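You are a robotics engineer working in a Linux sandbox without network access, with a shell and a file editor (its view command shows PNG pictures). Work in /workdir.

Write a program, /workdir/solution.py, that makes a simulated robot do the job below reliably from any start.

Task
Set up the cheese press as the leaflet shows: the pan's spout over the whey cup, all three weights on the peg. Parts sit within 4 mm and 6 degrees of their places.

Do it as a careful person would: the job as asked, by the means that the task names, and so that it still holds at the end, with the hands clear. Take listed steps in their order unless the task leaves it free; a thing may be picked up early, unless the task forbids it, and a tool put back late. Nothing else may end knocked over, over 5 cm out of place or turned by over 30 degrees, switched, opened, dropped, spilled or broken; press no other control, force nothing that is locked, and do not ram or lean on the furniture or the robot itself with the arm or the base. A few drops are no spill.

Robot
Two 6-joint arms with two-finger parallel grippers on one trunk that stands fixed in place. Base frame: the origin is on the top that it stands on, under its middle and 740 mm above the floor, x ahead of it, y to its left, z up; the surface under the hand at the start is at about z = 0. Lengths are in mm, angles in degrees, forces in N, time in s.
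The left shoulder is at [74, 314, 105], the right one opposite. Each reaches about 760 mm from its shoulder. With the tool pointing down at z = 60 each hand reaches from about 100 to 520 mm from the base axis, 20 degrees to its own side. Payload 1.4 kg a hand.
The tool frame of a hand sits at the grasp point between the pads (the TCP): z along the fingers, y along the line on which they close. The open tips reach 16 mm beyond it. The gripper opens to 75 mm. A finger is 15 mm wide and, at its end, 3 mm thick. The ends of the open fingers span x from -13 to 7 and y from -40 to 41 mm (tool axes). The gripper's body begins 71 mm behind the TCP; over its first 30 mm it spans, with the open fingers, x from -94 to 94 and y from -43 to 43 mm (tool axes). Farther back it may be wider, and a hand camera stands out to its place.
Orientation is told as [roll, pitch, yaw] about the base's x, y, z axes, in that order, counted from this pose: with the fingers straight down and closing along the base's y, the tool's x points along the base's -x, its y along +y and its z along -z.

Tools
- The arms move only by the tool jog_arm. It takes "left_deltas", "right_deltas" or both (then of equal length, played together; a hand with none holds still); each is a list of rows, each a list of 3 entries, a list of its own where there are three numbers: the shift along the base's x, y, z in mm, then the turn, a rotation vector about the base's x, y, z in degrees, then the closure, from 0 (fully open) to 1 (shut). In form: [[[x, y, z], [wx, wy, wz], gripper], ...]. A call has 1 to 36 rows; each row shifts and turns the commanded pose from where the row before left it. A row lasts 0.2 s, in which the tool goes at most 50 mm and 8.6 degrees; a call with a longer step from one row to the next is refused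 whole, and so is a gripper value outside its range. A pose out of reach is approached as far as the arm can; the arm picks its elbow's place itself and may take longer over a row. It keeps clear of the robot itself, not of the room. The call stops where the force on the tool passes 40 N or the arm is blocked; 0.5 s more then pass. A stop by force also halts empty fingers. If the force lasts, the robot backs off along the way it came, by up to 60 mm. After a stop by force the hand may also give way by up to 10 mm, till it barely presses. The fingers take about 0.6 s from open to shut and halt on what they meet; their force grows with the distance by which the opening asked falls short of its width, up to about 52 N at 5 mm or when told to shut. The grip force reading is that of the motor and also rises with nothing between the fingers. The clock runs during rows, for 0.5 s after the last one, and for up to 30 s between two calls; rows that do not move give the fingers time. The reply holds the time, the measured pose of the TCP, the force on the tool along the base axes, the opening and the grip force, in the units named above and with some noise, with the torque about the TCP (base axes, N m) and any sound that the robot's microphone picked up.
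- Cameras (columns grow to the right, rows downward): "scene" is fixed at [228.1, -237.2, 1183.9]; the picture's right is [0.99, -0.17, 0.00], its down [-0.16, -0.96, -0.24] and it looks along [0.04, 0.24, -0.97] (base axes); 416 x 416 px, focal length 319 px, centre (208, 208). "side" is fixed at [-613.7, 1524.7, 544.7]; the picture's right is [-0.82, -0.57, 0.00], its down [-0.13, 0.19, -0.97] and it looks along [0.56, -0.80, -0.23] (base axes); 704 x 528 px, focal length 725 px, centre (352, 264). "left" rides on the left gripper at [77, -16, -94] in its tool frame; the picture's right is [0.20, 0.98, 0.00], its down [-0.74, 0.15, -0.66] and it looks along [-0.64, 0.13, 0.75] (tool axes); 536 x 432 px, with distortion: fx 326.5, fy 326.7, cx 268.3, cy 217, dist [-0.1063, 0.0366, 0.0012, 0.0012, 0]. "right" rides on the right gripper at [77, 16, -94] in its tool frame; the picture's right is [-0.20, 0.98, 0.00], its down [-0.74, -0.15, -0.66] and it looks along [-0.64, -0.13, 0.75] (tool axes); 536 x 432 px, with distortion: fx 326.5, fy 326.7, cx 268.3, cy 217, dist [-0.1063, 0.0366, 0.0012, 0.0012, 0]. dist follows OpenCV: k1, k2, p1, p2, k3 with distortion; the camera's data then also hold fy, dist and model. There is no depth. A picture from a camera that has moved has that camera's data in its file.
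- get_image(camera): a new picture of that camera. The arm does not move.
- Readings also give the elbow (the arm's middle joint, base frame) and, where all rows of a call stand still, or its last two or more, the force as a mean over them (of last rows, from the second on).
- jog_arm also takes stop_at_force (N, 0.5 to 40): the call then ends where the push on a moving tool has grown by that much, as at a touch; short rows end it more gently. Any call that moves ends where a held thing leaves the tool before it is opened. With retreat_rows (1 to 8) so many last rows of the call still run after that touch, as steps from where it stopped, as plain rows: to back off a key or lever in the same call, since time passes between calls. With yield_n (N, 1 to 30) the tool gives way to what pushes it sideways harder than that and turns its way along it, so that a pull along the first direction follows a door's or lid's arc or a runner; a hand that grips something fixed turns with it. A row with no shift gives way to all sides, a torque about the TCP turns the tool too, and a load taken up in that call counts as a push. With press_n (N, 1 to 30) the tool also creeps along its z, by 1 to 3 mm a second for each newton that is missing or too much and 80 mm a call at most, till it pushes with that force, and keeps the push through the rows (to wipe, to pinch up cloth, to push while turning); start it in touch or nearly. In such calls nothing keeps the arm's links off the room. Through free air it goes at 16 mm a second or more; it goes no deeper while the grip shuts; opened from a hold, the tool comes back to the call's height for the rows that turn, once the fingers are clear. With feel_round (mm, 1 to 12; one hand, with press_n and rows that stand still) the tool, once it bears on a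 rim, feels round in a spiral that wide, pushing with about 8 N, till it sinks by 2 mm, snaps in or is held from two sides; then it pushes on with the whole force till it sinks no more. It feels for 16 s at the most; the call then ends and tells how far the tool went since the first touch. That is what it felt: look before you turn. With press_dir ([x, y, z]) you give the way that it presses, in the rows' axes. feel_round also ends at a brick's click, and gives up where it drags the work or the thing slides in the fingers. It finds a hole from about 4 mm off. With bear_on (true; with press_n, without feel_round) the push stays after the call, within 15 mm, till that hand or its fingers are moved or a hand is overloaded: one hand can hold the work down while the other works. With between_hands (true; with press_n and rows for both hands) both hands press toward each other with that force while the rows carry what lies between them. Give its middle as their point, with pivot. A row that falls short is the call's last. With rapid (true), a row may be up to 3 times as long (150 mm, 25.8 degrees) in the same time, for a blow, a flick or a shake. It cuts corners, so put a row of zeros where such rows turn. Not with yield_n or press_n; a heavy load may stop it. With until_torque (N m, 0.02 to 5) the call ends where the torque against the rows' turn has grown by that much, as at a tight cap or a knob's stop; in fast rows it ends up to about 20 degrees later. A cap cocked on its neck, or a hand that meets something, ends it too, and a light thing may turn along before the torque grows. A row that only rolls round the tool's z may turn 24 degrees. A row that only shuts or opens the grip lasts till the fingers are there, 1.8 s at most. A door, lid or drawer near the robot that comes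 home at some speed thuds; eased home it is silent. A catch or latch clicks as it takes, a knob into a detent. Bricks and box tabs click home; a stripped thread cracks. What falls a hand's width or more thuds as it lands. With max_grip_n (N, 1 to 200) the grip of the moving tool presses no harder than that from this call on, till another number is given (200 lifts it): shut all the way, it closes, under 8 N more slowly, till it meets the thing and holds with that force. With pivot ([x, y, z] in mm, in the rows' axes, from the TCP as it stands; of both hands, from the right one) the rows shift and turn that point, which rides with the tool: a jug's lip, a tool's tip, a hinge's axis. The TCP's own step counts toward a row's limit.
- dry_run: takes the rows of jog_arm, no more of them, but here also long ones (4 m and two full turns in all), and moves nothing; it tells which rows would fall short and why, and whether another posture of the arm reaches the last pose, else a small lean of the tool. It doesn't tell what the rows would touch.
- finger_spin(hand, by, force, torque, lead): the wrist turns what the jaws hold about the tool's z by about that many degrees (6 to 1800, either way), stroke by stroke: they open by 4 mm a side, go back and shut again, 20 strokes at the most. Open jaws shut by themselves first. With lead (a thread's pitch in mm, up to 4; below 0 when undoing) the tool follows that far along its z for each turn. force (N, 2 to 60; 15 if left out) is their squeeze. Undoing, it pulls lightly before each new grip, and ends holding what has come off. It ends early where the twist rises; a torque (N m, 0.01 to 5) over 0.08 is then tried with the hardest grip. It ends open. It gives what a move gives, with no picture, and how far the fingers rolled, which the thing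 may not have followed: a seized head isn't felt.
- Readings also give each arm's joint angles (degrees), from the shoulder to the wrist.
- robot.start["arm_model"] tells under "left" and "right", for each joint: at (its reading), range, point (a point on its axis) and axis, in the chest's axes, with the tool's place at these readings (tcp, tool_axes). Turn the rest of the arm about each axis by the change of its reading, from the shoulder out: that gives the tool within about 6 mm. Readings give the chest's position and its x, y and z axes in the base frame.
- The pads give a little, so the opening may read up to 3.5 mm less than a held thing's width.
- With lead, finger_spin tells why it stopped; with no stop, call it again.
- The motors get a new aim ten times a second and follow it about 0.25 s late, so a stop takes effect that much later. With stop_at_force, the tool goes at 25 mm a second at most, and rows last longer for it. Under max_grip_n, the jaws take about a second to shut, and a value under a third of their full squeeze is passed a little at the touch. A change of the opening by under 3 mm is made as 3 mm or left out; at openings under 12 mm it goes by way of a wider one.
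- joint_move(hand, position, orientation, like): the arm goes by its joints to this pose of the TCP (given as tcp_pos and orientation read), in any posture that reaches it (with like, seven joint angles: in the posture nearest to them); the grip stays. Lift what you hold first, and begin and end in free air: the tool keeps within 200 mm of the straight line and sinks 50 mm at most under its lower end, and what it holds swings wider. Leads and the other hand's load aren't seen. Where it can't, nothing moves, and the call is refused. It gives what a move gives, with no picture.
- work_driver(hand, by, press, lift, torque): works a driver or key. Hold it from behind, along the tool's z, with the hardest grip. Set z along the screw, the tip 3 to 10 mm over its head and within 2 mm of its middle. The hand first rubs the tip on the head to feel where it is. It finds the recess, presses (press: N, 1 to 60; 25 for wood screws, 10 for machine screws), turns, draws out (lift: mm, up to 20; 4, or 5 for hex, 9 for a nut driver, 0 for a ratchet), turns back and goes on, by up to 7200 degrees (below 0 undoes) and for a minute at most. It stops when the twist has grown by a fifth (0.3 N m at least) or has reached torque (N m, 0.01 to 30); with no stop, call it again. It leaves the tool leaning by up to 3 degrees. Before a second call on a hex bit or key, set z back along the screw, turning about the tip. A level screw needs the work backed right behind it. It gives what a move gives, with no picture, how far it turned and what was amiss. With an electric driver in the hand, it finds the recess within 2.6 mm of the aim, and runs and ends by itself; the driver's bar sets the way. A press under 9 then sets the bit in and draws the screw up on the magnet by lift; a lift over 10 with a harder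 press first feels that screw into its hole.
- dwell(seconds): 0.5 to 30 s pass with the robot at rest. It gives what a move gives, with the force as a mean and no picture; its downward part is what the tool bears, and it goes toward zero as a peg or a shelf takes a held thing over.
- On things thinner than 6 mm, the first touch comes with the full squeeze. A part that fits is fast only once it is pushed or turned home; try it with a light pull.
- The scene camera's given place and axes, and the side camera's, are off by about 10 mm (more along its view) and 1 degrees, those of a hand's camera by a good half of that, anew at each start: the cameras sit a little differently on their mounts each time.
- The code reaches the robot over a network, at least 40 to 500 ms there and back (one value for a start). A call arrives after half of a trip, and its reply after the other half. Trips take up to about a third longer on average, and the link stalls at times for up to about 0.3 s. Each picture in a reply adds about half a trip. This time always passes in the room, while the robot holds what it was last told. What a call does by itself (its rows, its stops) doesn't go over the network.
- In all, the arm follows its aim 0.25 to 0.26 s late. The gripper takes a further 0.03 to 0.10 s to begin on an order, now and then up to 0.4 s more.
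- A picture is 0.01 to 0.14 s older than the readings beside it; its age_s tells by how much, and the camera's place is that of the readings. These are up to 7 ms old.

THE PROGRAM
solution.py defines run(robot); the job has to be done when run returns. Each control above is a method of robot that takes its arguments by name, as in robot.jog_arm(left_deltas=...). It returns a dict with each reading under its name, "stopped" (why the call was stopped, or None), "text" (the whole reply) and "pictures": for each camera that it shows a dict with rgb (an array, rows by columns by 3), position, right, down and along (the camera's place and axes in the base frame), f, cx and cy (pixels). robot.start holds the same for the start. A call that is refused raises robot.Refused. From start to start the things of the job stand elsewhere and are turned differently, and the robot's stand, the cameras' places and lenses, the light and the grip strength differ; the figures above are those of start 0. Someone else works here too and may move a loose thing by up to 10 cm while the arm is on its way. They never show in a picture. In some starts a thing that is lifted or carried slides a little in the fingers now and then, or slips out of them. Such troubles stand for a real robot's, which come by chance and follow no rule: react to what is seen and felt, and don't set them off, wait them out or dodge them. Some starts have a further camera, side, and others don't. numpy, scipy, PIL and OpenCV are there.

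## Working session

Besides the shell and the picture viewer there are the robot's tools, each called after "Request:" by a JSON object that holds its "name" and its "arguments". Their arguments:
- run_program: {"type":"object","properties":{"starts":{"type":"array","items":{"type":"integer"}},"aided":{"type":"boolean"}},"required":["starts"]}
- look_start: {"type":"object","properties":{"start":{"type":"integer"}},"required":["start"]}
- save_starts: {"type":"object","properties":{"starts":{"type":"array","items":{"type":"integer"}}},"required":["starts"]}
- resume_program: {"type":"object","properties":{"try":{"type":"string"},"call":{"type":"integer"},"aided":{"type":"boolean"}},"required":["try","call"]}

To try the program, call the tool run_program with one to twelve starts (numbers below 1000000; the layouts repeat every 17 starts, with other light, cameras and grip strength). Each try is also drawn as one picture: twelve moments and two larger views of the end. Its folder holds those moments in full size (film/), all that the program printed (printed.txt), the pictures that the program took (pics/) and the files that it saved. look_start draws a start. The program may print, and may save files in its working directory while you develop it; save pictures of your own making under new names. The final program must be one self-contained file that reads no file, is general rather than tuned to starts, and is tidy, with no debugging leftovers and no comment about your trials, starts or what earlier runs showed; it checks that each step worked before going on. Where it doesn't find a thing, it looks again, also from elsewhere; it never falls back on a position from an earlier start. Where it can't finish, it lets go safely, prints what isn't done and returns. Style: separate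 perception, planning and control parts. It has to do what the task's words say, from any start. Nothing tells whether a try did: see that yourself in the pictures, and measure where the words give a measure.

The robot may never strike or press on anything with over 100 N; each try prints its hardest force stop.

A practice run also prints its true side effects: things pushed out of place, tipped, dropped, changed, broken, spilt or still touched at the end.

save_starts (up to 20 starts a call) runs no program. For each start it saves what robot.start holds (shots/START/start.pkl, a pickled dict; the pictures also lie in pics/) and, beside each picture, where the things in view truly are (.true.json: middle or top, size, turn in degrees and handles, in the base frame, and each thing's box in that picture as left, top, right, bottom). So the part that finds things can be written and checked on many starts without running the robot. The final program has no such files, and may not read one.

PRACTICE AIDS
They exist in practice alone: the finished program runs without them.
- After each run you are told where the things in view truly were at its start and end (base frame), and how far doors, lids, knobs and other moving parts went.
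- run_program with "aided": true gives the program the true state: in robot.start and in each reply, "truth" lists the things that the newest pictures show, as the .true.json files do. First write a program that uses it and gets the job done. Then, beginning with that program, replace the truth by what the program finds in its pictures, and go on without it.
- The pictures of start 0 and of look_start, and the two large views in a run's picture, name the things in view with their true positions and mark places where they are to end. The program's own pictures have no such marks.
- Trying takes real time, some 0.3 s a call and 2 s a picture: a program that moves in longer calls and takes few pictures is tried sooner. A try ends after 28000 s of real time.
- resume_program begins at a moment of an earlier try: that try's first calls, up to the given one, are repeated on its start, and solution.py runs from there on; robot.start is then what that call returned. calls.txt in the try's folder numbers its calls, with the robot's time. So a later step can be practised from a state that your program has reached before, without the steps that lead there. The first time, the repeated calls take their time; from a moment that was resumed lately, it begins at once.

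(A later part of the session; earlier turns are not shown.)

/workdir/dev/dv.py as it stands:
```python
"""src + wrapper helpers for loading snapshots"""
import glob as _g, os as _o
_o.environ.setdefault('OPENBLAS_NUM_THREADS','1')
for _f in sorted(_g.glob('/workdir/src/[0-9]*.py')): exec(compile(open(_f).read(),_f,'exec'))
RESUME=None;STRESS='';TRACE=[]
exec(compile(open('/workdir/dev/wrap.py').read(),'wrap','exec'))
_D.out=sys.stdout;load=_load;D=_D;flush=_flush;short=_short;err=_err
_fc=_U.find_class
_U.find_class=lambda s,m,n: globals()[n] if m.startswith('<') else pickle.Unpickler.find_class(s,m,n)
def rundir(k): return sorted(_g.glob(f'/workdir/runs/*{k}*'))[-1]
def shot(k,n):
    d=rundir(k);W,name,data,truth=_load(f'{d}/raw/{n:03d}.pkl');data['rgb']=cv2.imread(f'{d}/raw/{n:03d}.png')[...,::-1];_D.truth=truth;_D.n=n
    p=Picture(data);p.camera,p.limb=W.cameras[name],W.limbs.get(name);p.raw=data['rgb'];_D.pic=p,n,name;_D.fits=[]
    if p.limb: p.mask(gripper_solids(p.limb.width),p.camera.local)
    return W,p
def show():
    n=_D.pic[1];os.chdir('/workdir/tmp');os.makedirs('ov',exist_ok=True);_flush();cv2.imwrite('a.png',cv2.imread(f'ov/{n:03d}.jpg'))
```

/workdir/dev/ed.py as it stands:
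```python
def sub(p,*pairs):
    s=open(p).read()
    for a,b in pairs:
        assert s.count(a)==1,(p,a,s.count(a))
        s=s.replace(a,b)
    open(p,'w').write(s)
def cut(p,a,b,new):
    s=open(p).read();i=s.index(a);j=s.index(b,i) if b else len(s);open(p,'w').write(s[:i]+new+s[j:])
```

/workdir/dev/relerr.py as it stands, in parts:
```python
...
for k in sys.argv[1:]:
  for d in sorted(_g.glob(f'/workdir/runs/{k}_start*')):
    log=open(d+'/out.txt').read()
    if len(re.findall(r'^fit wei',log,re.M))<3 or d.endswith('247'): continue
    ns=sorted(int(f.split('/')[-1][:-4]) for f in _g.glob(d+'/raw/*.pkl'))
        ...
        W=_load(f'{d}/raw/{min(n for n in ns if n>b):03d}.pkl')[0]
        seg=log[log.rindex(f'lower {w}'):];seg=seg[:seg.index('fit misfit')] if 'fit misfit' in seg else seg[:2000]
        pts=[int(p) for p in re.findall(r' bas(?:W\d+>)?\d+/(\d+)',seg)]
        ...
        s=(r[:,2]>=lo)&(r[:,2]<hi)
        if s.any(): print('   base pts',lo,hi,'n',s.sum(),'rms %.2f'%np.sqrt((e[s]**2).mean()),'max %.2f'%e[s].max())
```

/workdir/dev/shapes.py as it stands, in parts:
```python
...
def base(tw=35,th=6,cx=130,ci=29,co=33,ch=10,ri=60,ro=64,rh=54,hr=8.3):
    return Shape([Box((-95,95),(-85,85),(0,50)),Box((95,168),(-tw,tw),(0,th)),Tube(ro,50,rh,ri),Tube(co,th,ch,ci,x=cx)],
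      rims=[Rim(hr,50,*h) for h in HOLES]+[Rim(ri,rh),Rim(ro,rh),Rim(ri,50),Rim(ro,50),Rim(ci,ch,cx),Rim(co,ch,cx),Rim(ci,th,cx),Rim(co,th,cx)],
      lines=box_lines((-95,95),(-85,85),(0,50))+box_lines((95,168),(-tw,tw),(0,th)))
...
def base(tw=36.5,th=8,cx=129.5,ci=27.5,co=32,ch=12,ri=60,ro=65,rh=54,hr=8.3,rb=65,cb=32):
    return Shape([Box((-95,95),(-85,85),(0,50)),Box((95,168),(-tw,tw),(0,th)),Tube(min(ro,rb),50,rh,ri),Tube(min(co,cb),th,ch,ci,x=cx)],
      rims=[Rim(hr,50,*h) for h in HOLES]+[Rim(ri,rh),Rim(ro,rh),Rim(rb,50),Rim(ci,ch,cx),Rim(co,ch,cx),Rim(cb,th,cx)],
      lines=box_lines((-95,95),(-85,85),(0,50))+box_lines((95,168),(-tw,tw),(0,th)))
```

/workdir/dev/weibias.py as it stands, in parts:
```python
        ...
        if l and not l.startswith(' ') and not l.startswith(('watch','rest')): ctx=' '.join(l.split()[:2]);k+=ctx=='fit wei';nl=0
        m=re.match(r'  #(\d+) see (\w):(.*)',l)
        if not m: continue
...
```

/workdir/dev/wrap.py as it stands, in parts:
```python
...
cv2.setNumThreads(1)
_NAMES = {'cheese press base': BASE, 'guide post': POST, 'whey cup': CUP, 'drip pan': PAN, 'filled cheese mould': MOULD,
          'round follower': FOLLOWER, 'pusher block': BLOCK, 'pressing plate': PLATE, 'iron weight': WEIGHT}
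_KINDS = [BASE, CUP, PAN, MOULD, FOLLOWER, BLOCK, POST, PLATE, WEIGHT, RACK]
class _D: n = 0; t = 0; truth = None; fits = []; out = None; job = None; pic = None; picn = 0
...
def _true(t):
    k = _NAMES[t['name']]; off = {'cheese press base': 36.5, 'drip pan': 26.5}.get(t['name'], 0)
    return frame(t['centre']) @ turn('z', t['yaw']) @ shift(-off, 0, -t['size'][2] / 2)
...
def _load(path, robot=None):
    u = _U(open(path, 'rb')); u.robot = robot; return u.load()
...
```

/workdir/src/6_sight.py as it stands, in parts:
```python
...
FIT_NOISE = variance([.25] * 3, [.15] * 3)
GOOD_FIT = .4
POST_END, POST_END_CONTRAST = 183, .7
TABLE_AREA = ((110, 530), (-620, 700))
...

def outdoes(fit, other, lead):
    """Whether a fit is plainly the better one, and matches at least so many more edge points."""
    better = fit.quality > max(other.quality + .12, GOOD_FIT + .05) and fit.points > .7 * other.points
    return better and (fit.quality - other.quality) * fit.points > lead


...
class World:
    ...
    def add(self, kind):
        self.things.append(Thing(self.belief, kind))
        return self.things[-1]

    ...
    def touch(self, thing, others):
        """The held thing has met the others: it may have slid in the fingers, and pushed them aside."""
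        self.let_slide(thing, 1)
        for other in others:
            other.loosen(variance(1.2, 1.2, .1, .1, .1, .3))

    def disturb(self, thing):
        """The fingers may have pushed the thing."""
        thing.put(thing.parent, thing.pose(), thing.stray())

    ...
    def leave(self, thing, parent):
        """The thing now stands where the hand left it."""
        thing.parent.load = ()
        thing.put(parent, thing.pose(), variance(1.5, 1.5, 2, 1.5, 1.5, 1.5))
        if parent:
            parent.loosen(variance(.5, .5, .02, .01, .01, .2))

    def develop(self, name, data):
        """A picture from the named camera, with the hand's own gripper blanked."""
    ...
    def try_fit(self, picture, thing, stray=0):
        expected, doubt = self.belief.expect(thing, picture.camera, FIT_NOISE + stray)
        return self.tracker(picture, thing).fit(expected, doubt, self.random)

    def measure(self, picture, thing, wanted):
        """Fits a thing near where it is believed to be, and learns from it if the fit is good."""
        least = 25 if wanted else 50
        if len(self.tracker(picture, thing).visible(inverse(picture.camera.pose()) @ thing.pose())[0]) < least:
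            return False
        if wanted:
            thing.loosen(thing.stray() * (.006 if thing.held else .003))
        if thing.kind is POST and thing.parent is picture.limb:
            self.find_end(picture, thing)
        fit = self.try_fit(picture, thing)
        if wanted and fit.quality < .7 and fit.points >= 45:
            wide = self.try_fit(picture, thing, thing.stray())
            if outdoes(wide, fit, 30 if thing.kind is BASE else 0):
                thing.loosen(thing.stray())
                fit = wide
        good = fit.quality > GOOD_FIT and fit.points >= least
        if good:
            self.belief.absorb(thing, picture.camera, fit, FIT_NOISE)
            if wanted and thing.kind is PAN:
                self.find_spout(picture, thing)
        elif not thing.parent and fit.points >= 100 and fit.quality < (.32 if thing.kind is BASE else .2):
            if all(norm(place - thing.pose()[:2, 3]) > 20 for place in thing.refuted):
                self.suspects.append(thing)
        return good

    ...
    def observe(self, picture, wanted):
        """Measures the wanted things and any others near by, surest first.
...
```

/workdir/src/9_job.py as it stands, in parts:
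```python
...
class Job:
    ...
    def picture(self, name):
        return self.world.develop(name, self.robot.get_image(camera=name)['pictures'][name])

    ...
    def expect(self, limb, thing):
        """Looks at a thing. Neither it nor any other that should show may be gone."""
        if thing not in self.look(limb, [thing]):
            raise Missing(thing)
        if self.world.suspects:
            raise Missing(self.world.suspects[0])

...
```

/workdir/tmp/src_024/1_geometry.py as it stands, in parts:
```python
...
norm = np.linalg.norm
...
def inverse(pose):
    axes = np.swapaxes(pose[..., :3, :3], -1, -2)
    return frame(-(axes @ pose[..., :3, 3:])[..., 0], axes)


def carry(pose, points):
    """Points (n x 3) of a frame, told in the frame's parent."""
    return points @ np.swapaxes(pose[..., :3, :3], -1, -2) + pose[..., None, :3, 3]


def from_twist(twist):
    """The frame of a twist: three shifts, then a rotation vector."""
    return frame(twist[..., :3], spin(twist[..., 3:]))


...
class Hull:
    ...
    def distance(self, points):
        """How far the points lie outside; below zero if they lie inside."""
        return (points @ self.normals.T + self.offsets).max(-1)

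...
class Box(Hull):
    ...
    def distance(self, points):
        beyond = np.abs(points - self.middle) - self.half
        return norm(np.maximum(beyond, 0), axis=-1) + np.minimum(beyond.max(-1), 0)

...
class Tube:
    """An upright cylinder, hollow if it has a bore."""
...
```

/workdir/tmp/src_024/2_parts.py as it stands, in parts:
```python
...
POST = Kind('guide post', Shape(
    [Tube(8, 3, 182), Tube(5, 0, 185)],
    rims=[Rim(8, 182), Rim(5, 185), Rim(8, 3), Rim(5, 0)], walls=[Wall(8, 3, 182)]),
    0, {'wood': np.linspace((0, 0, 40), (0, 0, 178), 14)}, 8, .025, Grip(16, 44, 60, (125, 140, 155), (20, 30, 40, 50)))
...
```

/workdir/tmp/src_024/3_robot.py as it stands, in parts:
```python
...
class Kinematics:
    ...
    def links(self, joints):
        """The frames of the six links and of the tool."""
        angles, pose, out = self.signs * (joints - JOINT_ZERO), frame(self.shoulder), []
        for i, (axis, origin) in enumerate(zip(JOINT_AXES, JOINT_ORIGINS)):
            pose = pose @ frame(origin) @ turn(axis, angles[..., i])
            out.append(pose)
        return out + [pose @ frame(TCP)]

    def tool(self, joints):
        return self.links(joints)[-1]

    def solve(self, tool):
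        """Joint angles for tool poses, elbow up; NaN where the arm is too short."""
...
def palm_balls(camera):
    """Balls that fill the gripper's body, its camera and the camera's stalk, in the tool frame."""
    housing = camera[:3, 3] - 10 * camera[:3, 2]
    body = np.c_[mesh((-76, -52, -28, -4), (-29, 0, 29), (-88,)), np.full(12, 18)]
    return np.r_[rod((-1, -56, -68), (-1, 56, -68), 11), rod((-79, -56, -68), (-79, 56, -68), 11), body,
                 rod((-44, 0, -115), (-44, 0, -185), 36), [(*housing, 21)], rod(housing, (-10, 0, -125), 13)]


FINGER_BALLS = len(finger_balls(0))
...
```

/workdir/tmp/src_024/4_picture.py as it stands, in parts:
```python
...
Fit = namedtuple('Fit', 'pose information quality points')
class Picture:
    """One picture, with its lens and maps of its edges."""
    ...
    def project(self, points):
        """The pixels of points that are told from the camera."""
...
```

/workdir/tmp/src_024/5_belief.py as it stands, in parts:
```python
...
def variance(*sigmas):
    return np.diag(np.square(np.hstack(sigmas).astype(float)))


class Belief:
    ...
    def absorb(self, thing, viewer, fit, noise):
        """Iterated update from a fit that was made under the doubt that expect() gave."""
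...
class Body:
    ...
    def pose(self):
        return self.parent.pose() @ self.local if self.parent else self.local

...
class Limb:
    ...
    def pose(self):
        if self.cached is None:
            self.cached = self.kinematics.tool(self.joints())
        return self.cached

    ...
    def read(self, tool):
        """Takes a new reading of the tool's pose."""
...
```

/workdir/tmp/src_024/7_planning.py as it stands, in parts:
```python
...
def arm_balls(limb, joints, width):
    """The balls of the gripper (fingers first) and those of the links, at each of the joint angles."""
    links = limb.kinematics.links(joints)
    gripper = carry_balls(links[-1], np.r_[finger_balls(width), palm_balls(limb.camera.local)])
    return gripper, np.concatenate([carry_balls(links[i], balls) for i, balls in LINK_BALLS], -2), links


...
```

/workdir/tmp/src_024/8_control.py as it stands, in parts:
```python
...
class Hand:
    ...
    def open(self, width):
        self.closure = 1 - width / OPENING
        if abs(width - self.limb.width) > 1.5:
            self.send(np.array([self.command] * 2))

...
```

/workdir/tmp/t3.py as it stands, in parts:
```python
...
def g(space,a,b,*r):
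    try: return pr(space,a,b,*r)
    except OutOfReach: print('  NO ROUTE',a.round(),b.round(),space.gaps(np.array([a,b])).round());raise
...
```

View /workdir/tmp/a.png

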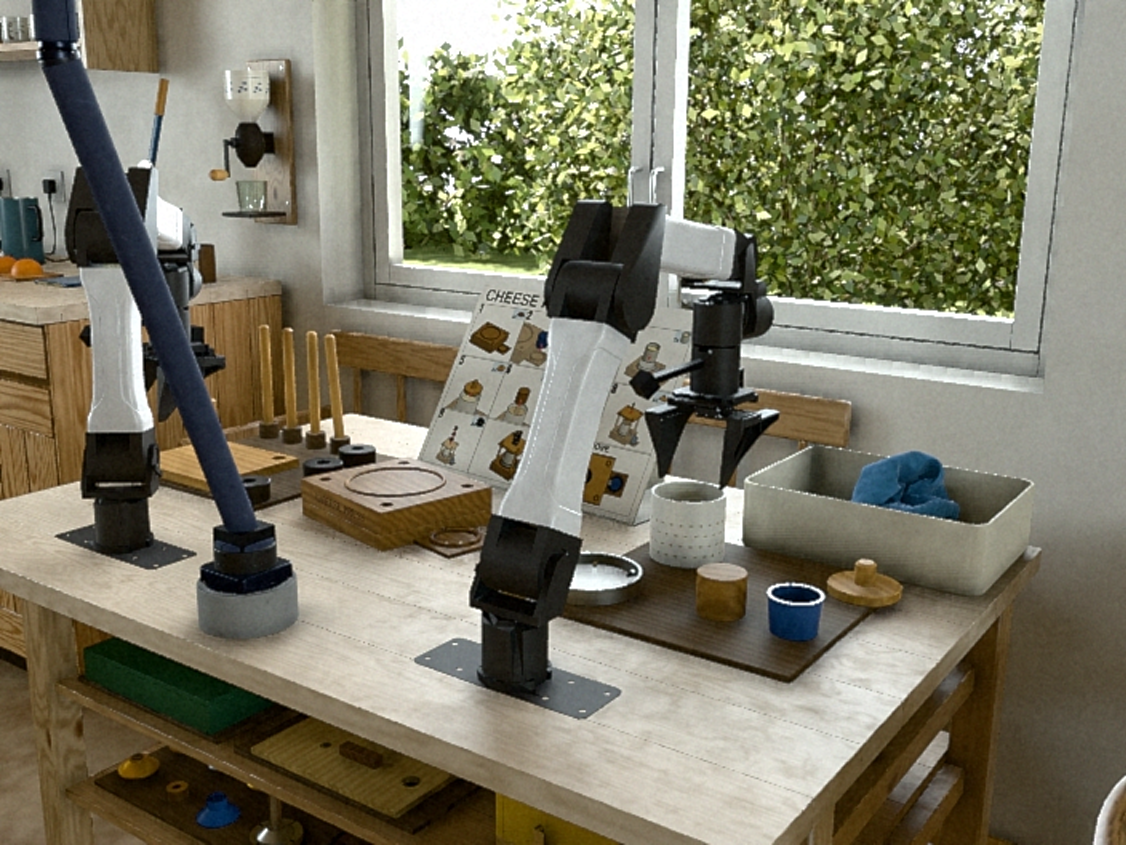

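```bash
cd /workdir && cat > tmp/lean2.py <<'E'
exec(open('/workdir/dev/dv.py').read())
out=[]
for d in sorted(_g.glob('/workdir/runs/02[1-7]_start*')):
    if not os.path.exists(d+'/sends.pkl'): continue
    S=pickle.load(open(d+'/sends.pkl','rb'));W=_load(sorted(_g.glob(d+'/raw/*.pkl'))[-1])[0]
    for e in S:
        L=W.limbs[e['h']];j=e['cs'];hand,arm,links=arm_balls(L,j,75)
        hand=hand[:,np.r_[0:FINGER_BALLS+len(palm_balls(L.camera.local))]]
        loc=carry(inverse(links[2]),hand[...,:3]);g=Tube(30,-20,230,x=-58).distance(loc)-hand[...,3]
        i=g.min(1).argmin();out.append((g.min(),d[-4:],e['n'],e['h'],j[i].round().astype(int).tolist(),int(g[i].argmin())))
out.sort(key=lambda r:r[0])
for r in out[:12]: print(r)
print(len(out),[ (k,r) for k,r in enumerate(out) if r[1]=='1014' and r[2]==85])
E
python3 tmp/lean2.py; grep -n 'mv l' runs/027_start1014/out.txt | head -12 | cut -c1-130; cat runs/027_start1014/printed.txt
```

```text
(np.float64(-6.047816801812704), 't229', 88, 'left', [49, 16, 79, 86, 88, 3], 132)
(np.float64(-5.551226138127376), 't228', 43, 'right', [20, 5, 84, 85, 95, 53], 132)
(np.float64(-5.520569544981779), 't244', 894, 'left', [33, -30, 82, 85, 84, -2], 132)
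(np.float64(-5.44718195192657), 't238', 226, 'left', [45, -48, 117, 85, 98, 29], 132)
(np.float64(-5.362418259686361), 't235', 384, 'left', [8, -23, 80, 85, 93, -24], 132)
(np.float64(-5.306556534779471), 't219', 72, 'right', [15, -16, 91, 85, 83, 31], 132)
(np.float64(-5.291045125267054), '1002', 151, 'left', [32, -49, 109, 84, 88, 21], 132)
(np.float64(-5.250219179744516), '1002', 44, 'left', [2, -34, 91, 84, 91, 17], 132)
(np.float64(-5.19936930697267), 't222', 45, 'left', [8, -17, 87, 84, 96, 16], 132)
(np.float64(-5.167002215345324), 't247', 68, 'right', [22, 10, 83, 84, 92, 26], 132)
(np.float64(-5.1119650419399285), 't219', 92, 'left', [33, -40, 98, 85, 80, 43], 132)
(np.float64(-5.082166057562098), 't236', 211, 'left', [-61, -24, 92, 84, 92, 15], 132)
12827 [(2829, (np.float64(5.258112152800834), '1014', 85, 'left', [-48, 9, 131, 81, 34, 86], 132))]
2:  #2 t6 mv l v40 n10 d372 to[-106  538  200] off[ 3.1  0.3 -0. ] 0.6deg F[ 3 -3 -2] 
19:  #9 t32 mv l v40 n1 d498 to[277 219 191] off[ 0.5  0.6 -0.3] 0.4deg F[0 0 0] 
23:  #12 t37 mv l v40 n1 d60 to[286 216 138] off[-1.2  0.   1.1] 0.1deg F[ 1 -1  1] 
27:  #15 t41 mv l v40 n1 d128 to[227  98 161] off[ 0.6 -0.7 -1.7] 0.4deg F[ 1  3 -2] 
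31:  #18 t45 mv l v40 n1 d285 to[257 372 215] off[ 0.1  1.2 -0.8] 0.3deg F[ 2  0 -2] 
64:  #45 t96 mv l v40 n1 d111 to[296 326 121] off[-1.5 -0.3 -0.9] 0.3deg F[ 0 -1  1] 
106:  #89 t142 mv l v40 n3 d540 to[ 175 -197   83] off[ 0.  -0.3  3.8] 0.7deg F[-1  5 -1] 
109:  #92 t145 mv l v12 n4 d38 to[ 172 -218   57] off[-0.6  0.8  1.1] 0.3deg F[-1  4  0] 
112:  #95 t148 mv l v12 n4 d33 to[ 168 -238   33] off[ 0.5 -0.3  0.4] 0.2deg F[-1  5 -1] 
114:  #98 t152 mv l v12 n4 d38 to[ 169 -241   72] off[  0.5   2.3 -10. ] 1.5deg F[ 0  1 -3] 
115:  #100 t154 mv l v12 n2 d10 to[ 169 -241   72] off[-1.2  3.  -4. ] 1.0deg F[ 3 -6 -1] 
120:  #103 t162 mv l v26 n2 d350 to[392  29  92] off[-2.3 -3.8 -0.1] 0.8deg F[ 2 -5  0] 
The cheese press is set up.
```

```bash
cd /workdir && cp -r src tmp/src_027 && python3 - <<'E'
exec(open('/workdir/dev/ed.py').read())
sub('/workdir/src/6_sight.py',
("GOOD_FIT = .4\n","SIZE_DOUBT = .5\nGOOD_FIT = .4\n"),
("def outdoes(fit, other, lead):",'''def fit_noise(thing, camera):
    """What one fit is off by. The distance is judged by the thing's size, and so is the least sure."""
    ray = (inverse(thing.pose()) @ camera.pose())[:3, 3] - thing.shape.middle
    along = np.r_[ray, 0, 0, 0] * SIZE_DOUBT / thing.shape.reach
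    return FIT_NOISE + np.outer(along, along)


def outdoes(fit, other, lead):'''),
("expected, doubt = self.belief.expect(thing, picture.camera, FIT_NOISE + stray)","expected, doubt = self.belief.expect(thing, picture.camera, fit_noise(thing, picture.camera) + stray)"),
("""        if good:
            self.belief.absorb(thing, picture.camera, fit, FIT_NOISE)""","""        if good:
            self.belief.absorb(thing, picture.camera, fit, fit_noise(thing, picture.camera))"""))
E
cat > dev/replay.py <<'E'
"""replay.py tag 'code' steps batches... : perception replay of the last line-up, lowering and release of parts"""
exec(open('/workdir/dev/dv.py').read())
import re
_log=lambda *a:None
_snap=lambda *a:None
_imw=cv2.imwrite;cv2.imwrite=lambda *a:None
tag,code,steps=sys.argv[1:4];exec(code)
N={'pan':'drip pan','mou':'filled cheese mould','fol':'round follower','blo':'pusher block','pla':'pressing plate','wei':'iron weight','pos':'guide post'}
out=[]
for k in sys.argv[4:]:
  for d in sorted(_g.glob(f'/workdir/runs/{k}_start*')):
    log=open(d+'/out.txt').read()
    if len(re.findall(r'^fit wei',log,re.M))<3 or d.endswith('247'): continue
    tb=None
    for f in sorted(_g.glob(d+'/raw/*.pkl'))[:12]: tb=next((t for t in _load(f)[3] or [] if t['name']=='cheese press base'),tb)
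    done=set()
    for seg in re.split(r'^(?=fit )',log,flags=re.M)[1:]:
        w=seg[4:7]
        if w not in steps or w in done or 'TROUBLE' in seg[seg.rfind('\nline_up'):]: continue
        done.add(w);seg=seg[seg.rindex('\nline_up'):];W=None;ctx='';row={};count=0
        for l in seg.split('\n'):
            if l.startswith(('line_up','lower','release')): ctx=l.split()[0];count=0
            if l.startswith('  fit misfit'): break
            m=re.match(r'  #(\d+) see',l)
            if not m: continue
            n=int(m[1]);V,name,data,tr=_load(f'{d}/raw/{n:03d}.pkl');data['rgb']=cv2.imread(f'{d}/raw/{n:03d}.png')[...,::-1]
            if W is None:
                W=V;thing=next(t for t in W.things if t.held);own=thing.parent;base,plate,mould,pan,fol=W.things[:5]
                guides={'pan':[],'pos':[],'mou':[pan],'fol':[mould],'blo':[fol],'wei':[plate],'pla':[t for t in W.things if t.kind is POST]}[w]
            if ctx=='release' and not count: W.leave(thing,base)
            for h in W.limbs: W.limbs[h].width=V.limbs[h].width;W.limbs[h].read(V.limbs[h].kinematics.tool(V.limbs[h].readings))
            if ctx=='lower' and W.limbs[name] is own: W.touch(thing,guides)
            W.observe(W.develop(name,data),[thing,base]+guides*(ctx!='release'));count+=1;_D.fits=[]
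            tb=next((t for t in tr or [] if t['name']=='cheese press base'),tb)
            c=[_true(t) for t in tr or [] if t['name']==N[w]]
            if c:
                T=min(c,key=lambda T:norm((T-thing.pose())[:3,3]));e=(thing.pose()-base.pose()-T+_true(tb))[:3,3]
                ray=(thing.pose()-own.camera.pose())[:2,3];ray/=norm(ray)
                if norm(e)<12: row[ctx]=np.r_[e,e[:2]@ray]
        out+=[(d[-4:],w,c,e) for c,e in row.items()]
pickle.dump(out,open(f'/workdir/tmp/replay_{tag}.pkl','wb'));np.set_printoptions(precision=2)
for w in steps.split(','):
    for c in('line_up','lower','release'):
        E=np.array([r[3] for r in out if r[1:3]==(w,c)]);r=norm(E[:,:2],axis=1)
        print(tag,w,c,len(E),'mean',E.mean(0),'rms %.2f'%np.sqrt((r**2).mean()),'top',np.sort(r)[-3:])
E
(time python3 dev/replay.py old 'SIZE_DOUBT=0' fol,blo,wei 021 022 024 027 > tmp/r_old.txt 2>&1 &  python3 dev/replay.py s05 'SIZE_DOUBT=.5' fol,blo,wei 021 022 024 027 > tmp/r_05.txt 2>&1; wait); cat tmp/r_old.txt tmp/r_05.txt
```

```text
old fol line_up 32 mean [ 0.37 -0.3   0.73  0.02] rms 0.99 top [1.65 1.67 1.86]
old fol lower 32 mean [ 0.64 -0.14  0.14  0.32] rms 1.65 top [2.99 3.87 4.15]
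old fol release 32 mean [ 0.58  0.04 -0.15  0.4 ] rms 1.06 top [1.45 2.11 2.25]
old blo line_up 32 mean [ 0.   -0.71  1.03 -0.52] rms 1.22 top [1.89 2.17 2.97]
old blo lower 32 mean [-0.14 -0.72  1.11 -0.62] rms 1.37 top [2.67 2.72 2.94]
old blo release 32 mean [-0.13 -0.7   1.59 -0.63] rms 1.22 top [2.04 2.17 2.42]
old wei line_up 32 mean [0.72 0.56 0.33 0.44] rms 1.38 top [1.99 2.33 2.43]
old wei lower 32 mean [-0.14  0.09  0.52 -0.15] rms 1.38 top [2.32 2.8  3.27]
old wei release 32 mean [-0.01 -0.13  0.63  0.04] rms 1.00 top [1.57 1.66 1.69]
s05 fol line_up 32 mean [ 0.27 -0.38  0.78 -0.11] rms 1.04 top [1.72 1.77 2.27]
s05 fol lower 32 mean [ 0.46 -0.07  0.48  0.26] rms 1.36 top [2.87 3.18 3.94]
s05 fol release 32 mean [ 0.45 -0.03  0.01  0.26] rms 0.97 top [1.38 1.76 2.23]
s05 blo line_up 32 mean [ 0.23 -0.53  0.95 -0.23] rms 1.13 top [1.82 1.85 2.12]
s05 blo lower 32 mean [-0.08 -0.74  1.09 -0.59] rms 1.33 top [2.36 2.52 2.59]
s05 blo release 32 mean [-0.1  -0.73  1.64 -0.63] rms 1.18 top [1.78 1.91 2.29]
s05 wei line_up 32 mean [1.19 0.58 0.27 0.88] rms 1.67 top [2.62 2.63 2.93]
s05 wei lower 32 mean [0.42 0.1  0.31 0.36] rms 1.24 top [1.82 2.15 2.43]
s05 wei release 32 mean [ 0.62 -0.11  0.2   0.62] rms 1.14 top [1.6  1.78 1.93]
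real	6m27.152s
user	6m20.870s
sys	0m1.858s
```

```bash
cd /workdir && python3 - <<'E'
import numpy as np,pickle
np.set_printoptions(precision=2,suppress=True)
S=np.load('tmp/chain.npy')[:,-1]
for a,b,w in((1,0,'mould-pan'),(2,1,'fol-mould'),(3,2,'block-fol'),(4,3,'plate-block')):
    d=S[:,a]-S[:,b];print(w,d.mean(0),d.std(0),np.sort(np.linalg.norm(d,axis=1))[-6:])
for t in('old','s05'):
  for r in pickle.load(open(f'tmp/replay_{t}.pkl','rb')):
    if np.linalg.norm(r[3][:2])>2.3 and r[2]!='line_up': print(t,*r)
E
```

```text
mould-pan [0.33 0.45] [1.01 1.07] [2.32 2.33 2.36 2.36 2.37 3.55]
fol-mould [0.42 0.31] [1.22 1.01] [2.24 2.24 2.24 2.24 2.24 2.24]
block-fol [-0.09 -0.31] [0.69 0.69] [1.41 1.41 1.41 1.41 1.41 1.41]
plate-block [ 0.02 -0.53] [1.39 1.22] [3.16 3.16 3.16 3.16 3.16 3.61]
old t218 blo lower [ 0.74 -2.36  0.42 -1.43]
old t219 fol lower [1.91 2.31 0.06 2.99]
old t222 wei lower [-1.87  1.37  0.66 -2.24]
old t229 blo lower [-1.35 -2.61  0.28 -2.72]
old t230 fol lower [ 1.57 -2.42 -3.62 -0.85]
old t235 blo lower [-1.36 -2.3   0.08 -2.62]
old t243 wei lower [-2.91  1.5   0.41 -3.22]
old t244 fol lower [ 2.18  3.2  -0.25  3.87]
old t244 wei lower [-1.78  2.17  0.82 -2.4 ]
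old 1017 blo lower [-1.53 -2.25  1.01 -2.68]
old 1017 blo release [-0.9  -2.25  1.22 -2.28]
old 1019 fol lower [ 0.58 -4.11 -1.32 -3.04]
s05 t218 blo lower [ 0.67 -2.42  0.38 -1.53]
s05 t219 fol lower [1.83 2.21 0.22 2.87]
s05 t229 blo lower [-1.11 -2.34  0.17 -2.36]
s05 t235 fol lower [-1.41 -2.85  0.14 -3.08]
s05 t235 blo lower [-1.17 -2.05 -0.   -2.31]
s05 t243 wei lower [-1.98  1.41  0.35 -2.3 ]
s05 t244 fol lower [ 2.33  3.18 -0.28  3.94]
```

```bash
cd /workdir && python3 - <<'E'
exec(open('/workdir/dev/ed.py').read())
sub('/workdir/src/6_sight.py',
("SIZE_DOUBT = .5\n","SIZE_DOUBT = .5\nNEST_PLAY = .9\n"),
("    def disturb(self, thing):",'''    def nest(self, thing, guide):
        """A thing that is down in or on a round guide is about on that guide's axis."""
        expected, doubt = self.belief.expect(thing, guide, FIT_NOISE)
        information = variance(1, 1, 0, 0, 0, 0) / NEST_PLAY ** 2
        off = np.r_[-expected[:2, 3] @ expected[:2, :2], 0, 0, 0, 0]
        step = np.linalg.solve(np.linalg.inv(doubt) + information, information @ off)
        self.belief.absorb(thing, guide, Fit(expected @ from_twist(step), information, 1, 0), FIT_NOISE)

    def disturb(self, thing):'''))
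sub('/workdir/dev/replay.py',
("count+=1;_D.fits=[]\n","count+=1;_D.fits=[]\n            if NEST_PLAY and ctx!='line_up' and W.limbs[name] is not own and w in 'fol blo wei': W.nest(thing,guides[0])\n"))
E
(time python3 dev/replay.py n0 'SIZE_DOUBT=0' fol,blo,wei 021 022 024 027 > tmp/r_n0.txt 2>&1 &  python3 dev/replay.py n3 'SIZE_DOUBT=.3' fol,blo,wei 021 022 024 027 > tmp/r_n3.txt 2>&1; wait); grep -v line_up tmp/r_n0.txt tmp/r_n3.txt -h
```

```text
n0 fol lower 32 mean [ 0.26 -0.37  0.4  -0.1 ] rms 1.07 top [1.54 1.75 2.57]
n0 fol release 32 mean [ 0.42 -0.13 -0.07  0.17] rms 0.92 top [1.47 1.59 1.59]
n0 blo lower 32 mean [-0.05 -0.61  1.11 -0.47] rms 1.33 top [2.56 2.68 2.75]
n0 blo release 32 mean [-0.04 -0.62  1.6  -0.5 ] rms 1.12 top [1.99 2.12 2.3 ]
n0 wei lower 32 mean [-0.04  0.07  0.51 -0.05] rms 1.25 top [1.92 2.41 2.6 ]
n0 wei release 32 mean [ 0.05 -0.13  0.61  0.09] rms 1.02 top [1.56 1.58 1.66]
n3 fol lower 32 mean [ 0.2  -0.45  0.49 -0.19] rms 1.15 top [1.87 1.96 2.64]
n3 fol release 32 mean [ 0.35 -0.18  0.03  0.09] rms 0.90 top [1.42 1.45 1.59]
n3 blo lower 32 mean [ 0.   -0.62  1.1  -0.43] rms 1.32 top [2.45 2.57 2.62]
n3 blo release 32 mean [-0.03 -0.63  1.58 -0.51] rms 1.10 top [1.9  2.01 2.22]
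n3 wei lower 32 mean [0.33 0.03 0.38 0.3 ] rms 1.17 top [1.83 1.97 2.21]
n3 wei release 32 mean [ 0.51 -0.17  0.31  0.53] rms 1.08 top [1.56 1.74 1.8 ]
real	6m58.233s
user	6m50.681s
sys	0m2.881s
```

```bash
cd /workdir && python3 - <<'E'
import cv2,numpy as np
exec(open('/workdir/dev/dv.py').read())
d='runs/027_start1017/'
print([(t['name'][-6:],t['size'],t['centre']) for t in _load(d+'raw/347.pkl')[3] if t['name'][-3:] in('ock','wer','uld')])
ims=[]
for n in (340,347):
    W,name,data,tr=_load(f'{d}raw/{n}.pkl');data['rgb']=cv2.imread(f'{d}raw/{n}.png')[...,::-1];p=Picture(data)
    c=p.project(carry(inverse(W.cameras[name].pose())@W.things[7].pose(),np.array([(0,0,30.)])))[0].astype(int)
    x0,y0=np.clip(c-(130,100),0,(536-260,432-200))
    raw=cv2.resize(cv2.imread(f'{d}raw/{n}.png')[y0:y0+200,x0:x0+260],None,fx=3,fy=3,interpolation=cv2.INTER_CUBIC)
    ov=cv2.resize(cv2.imread(f'{d}ov/{n}.jpg')[int(y0*1.5):int(y0*1.5)+300,int(x0*1.5):int(x0*1.5)+390],(780,600),interpolation=cv2.INTER_CUBIC)
    ims.append(np.hstack([raw,ov]))
cv2.imwrite('tmp/a.png',np.vstack(ims))
E
```

```text
[(' mould', [88.0, 88.0, 80.0], [378.0, 157.0, 96.0]), ('llower', [78.0, 78.0, 37.0], [379.0, 159.0, 129.0]), (' block', [52.0, 52.0, 45.0], [379.0, 160.0, 145.0])]
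```

View /workdir/tmp/a.png

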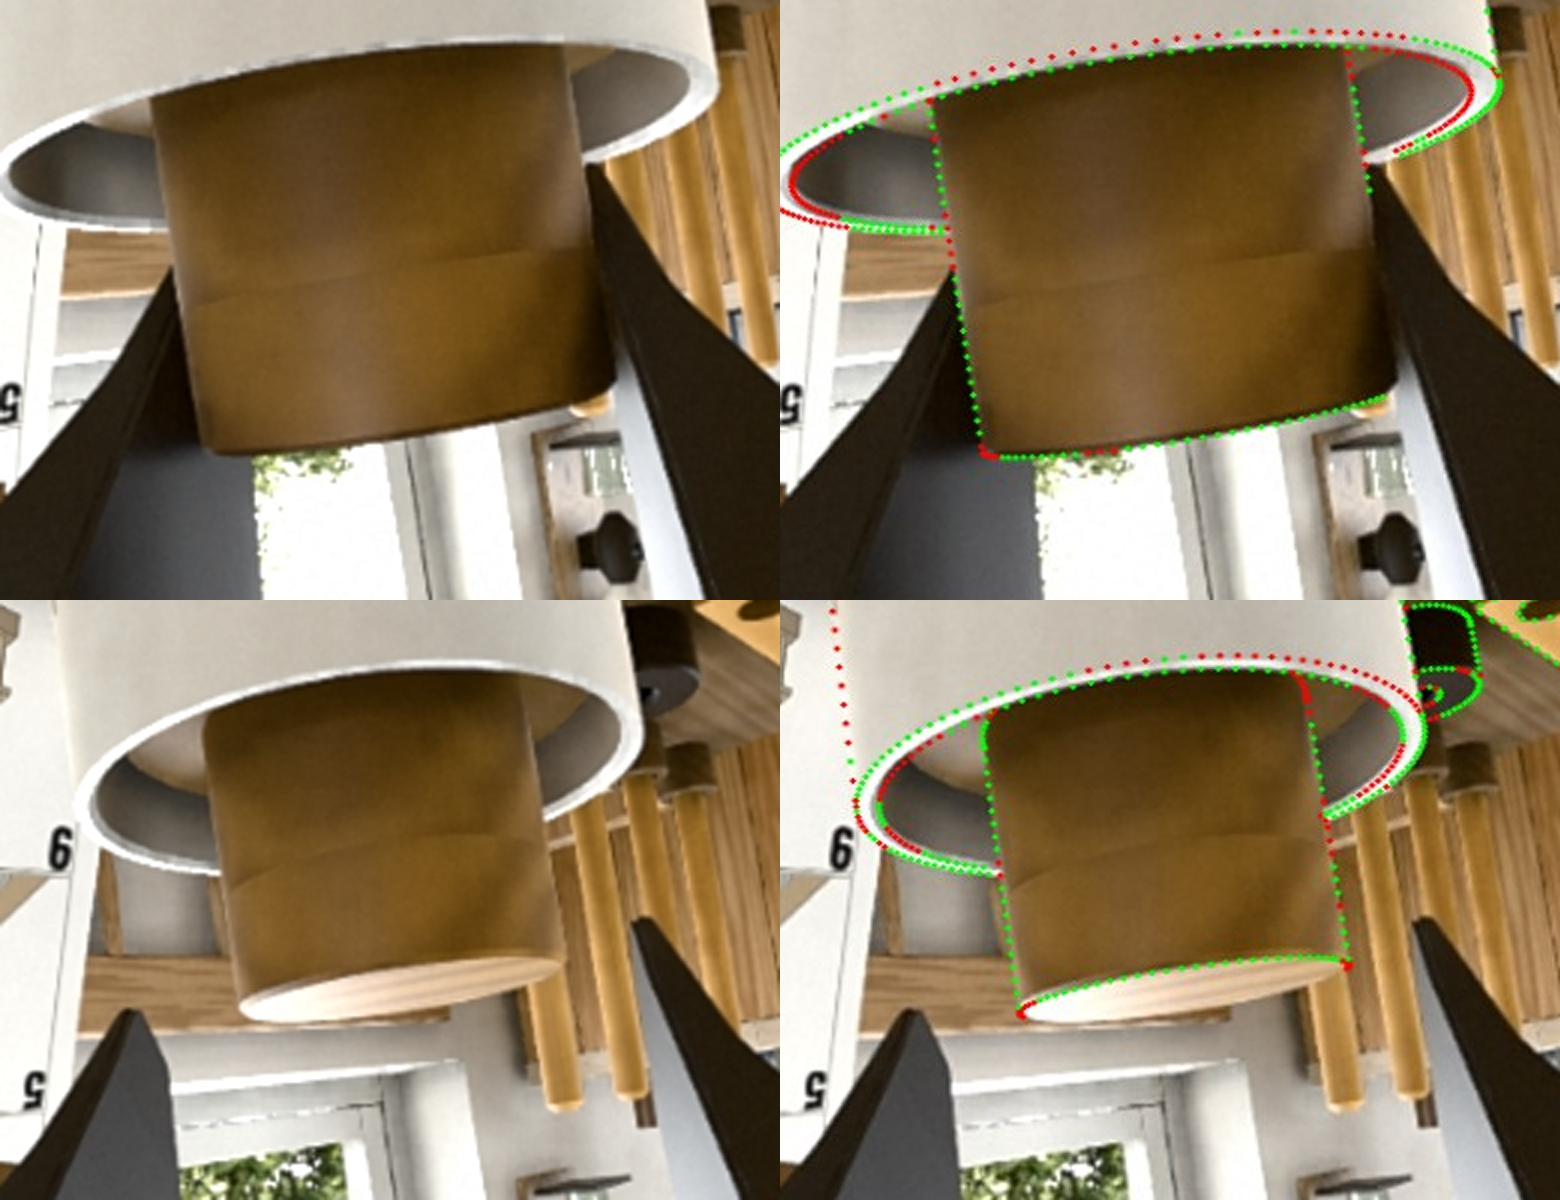

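```bash
cd /workdir && python3 - <<'E'
exec(open('/workdir/dev/ed.py').read())
sub('/workdir/dev/replay.py',
("W.nest(thing,guides[0])","W.nest(thing,mould if w=='blo' else guides[0])"),
("W.touch(thing,guides)","W.touch(thing,guides+[mould]*(w=='blo'))"))
E
B='BLOCK.shape.__init__([Tube(26,0,45)],[Rim(26,.6),Rim(25.7,44.9)],[Wall(26,.6,44)])'
(time (python3 dev/replay.py m0 'SIZE_DOUBT=0' blo 021 022 024 027; python3 dev/replay.py m3 'SIZE_DOUBT=.3' blo 021 022 024 027) > tmp/r_a.txt 2>&1 & (python3 dev/replay.py b0 "SIZE_DOUBT=0;$B" blo 021 022 024 027; python3 dev/replay.py b3 "SIZE_DOUBT=.3;$B" blo 021 022 024 027) > tmp/r_b.txt 2>&1; wait); cat tmp/r_a.txt tmp/r_b.txt
```

```text
m0 blo line_up 32 mean [ 0.   -0.71  1.03 -0.52] rms 1.22 top [1.89 2.17 2.97]
m0 blo lower 32 mean [-0.17 -0.8   1.13 -0.7 ] rms 1.49 top [2.82 2.87 2.98]
m0 blo release 32 mean [-0.13 -0.7   1.62 -0.64] rms 1.27 top [2.16 2.57 3.04]
m3 blo line_up 32 mean [ 0.18 -0.55  0.97 -0.27] rms 1.13 top [1.74 1.89 2.12]
m3 blo lower 32 mean [-0.15 -0.77  1.12 -0.66] rms 1.53 top [2.93 2.96 3.13]
m3 blo release 32 mean [-0.1  -0.68  1.64 -0.6 ] rms 1.20 top [2.15 2.49 2.53]

real	5m50.877s
user	5m45.572s
sys	0m1.878s
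b0 blo line_up 32 mean [ 0.3  -0.54  0.59 -0.19] rms 1.14 top [1.67 1.82 2.34]
b0 blo lower 32 mean [-0.02 -0.72  0.08 -0.54] rms 1.51 top [2.64 2.89 2.91]
b0 blo release 32 mean [ 0.16 -0.46  0.93 -0.27] rms 1.12 top [1.8  2.18 2.25]
b3 blo line_up 32 mean [ 0.31 -0.58  0.6  -0.22] rms 1.13 top [1.71 1.94 2.33]
b3 blo lower 32 mean [-0.09 -0.83  0.19 -0.66] rms 1.48 top [2.59 2.89 3.14]
b3 blo release 32 mean [ 0.06 -0.52  0.97 -0.37] rms 1.08 top [1.8  2.08 2.32]
```

```bash
cd /workdir && ls src tmp | head -80 && diff -r src tmp/src_027; wc -l src/*.py
```

```text
src:
1_geometry.py
2_parts.py
3_robot.py
4_picture.py
5_belief.py
6_sight.py
7_planning.py
8_control.py
9_job.py

tmp:
1.jpg
a.png
b.png
b025.txt
cal.pkl
cams.pkl
chain.npy
chk.py
colours.pkl
d1.txt
d2.txt
dbg.py
e1.py
e2.py
e3.py
e4.py
e5.py
end.pkl
final_025.py
fits.pkl
fr2.py
lean.py
lean2.py
m0.png
m1.png
m2.png
r1.txt
r2.txt
r_05.txt
r_a.txt
r_b.txt
r_n0.txt
r_n3.txt
r_old.txt
replay_b0.pkl
replay_b3.pkl
replay_m0.pkl
replay_m3.pkl
replay_n0.pkl
replay_n3.pkl
replay_old.pkl
replay_s05.pkl
s0.png
sf.py
src_018
src_019
src_021
src_022
src_024
src_027
stack.npy
t.py
t1.py
t2.py
t3.py
t_end.py
diff -r src/6_sight.py tmp/src_027/6_sight.py
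6,7d5
< SIZE_DOUBT = .5
< NEST_PLAY = .9
128,134d125
< def fit_noise(thing, camera):
<     """What one fit is off by. The distance is judged by the thing's size, and so is the least sure."""
<     ray = (inverse(thing.pose()) @ camera.pose())[:3, 3] - thing.shape.middle
<     along = np.r_[ray, 0, 0, 0] * SIZE_DOUBT / thing.shape.reach
<     return FIT_NOISE + np.outer(along, along)
< 
< 
191,198d181
<     def nest(self, thing, guide):
<         """A thing that is down in or on a round guide is about on that guide's axis."""
<         expected, doubt = self.belief.expect(thing, guide, FIT_NOISE)
<         information = variance(1, 1, 0, 0, 0, 0) / NEST_PLAY ** 2
<         off = np.r_[-expected[:2, 3] @ expected[:2, :2], 0, 0, 0, 0]
<         step = np.linalg.solve(np.linalg.inv(doubt) + information, information @ off)
<         self.belief.absorb(thing, guide, Fit(expected @ from_twist(step), information, 1, 0), FIT_NOISE)
< 
270c253
<         expected, doubt = self.belief.expect(thing, picture.camera, fit_noise(thing, picture.camera) + stray)
---
>         expected, doubt = self.belief.expect(thing, picture.camera, FIT_NOISE + stray)
290c273
<             self.belief.absorb(thing, picture.camera, fit, fit_noise(thing, picture.camera))
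---
>             self.belief.absorb(thing, picture.camera, fit, FIT_NOISE)
   191 src/1_geometry.py
   129 src/2_parts.py
   124 src/3_robot.py
   185 src/4_picture.py
   132 src/5_belief.py
   406 src/6_sight.py
   405 src/7_planning.py
   165 src/8_control.py
   554 src/9_job.py
  2291 total
```

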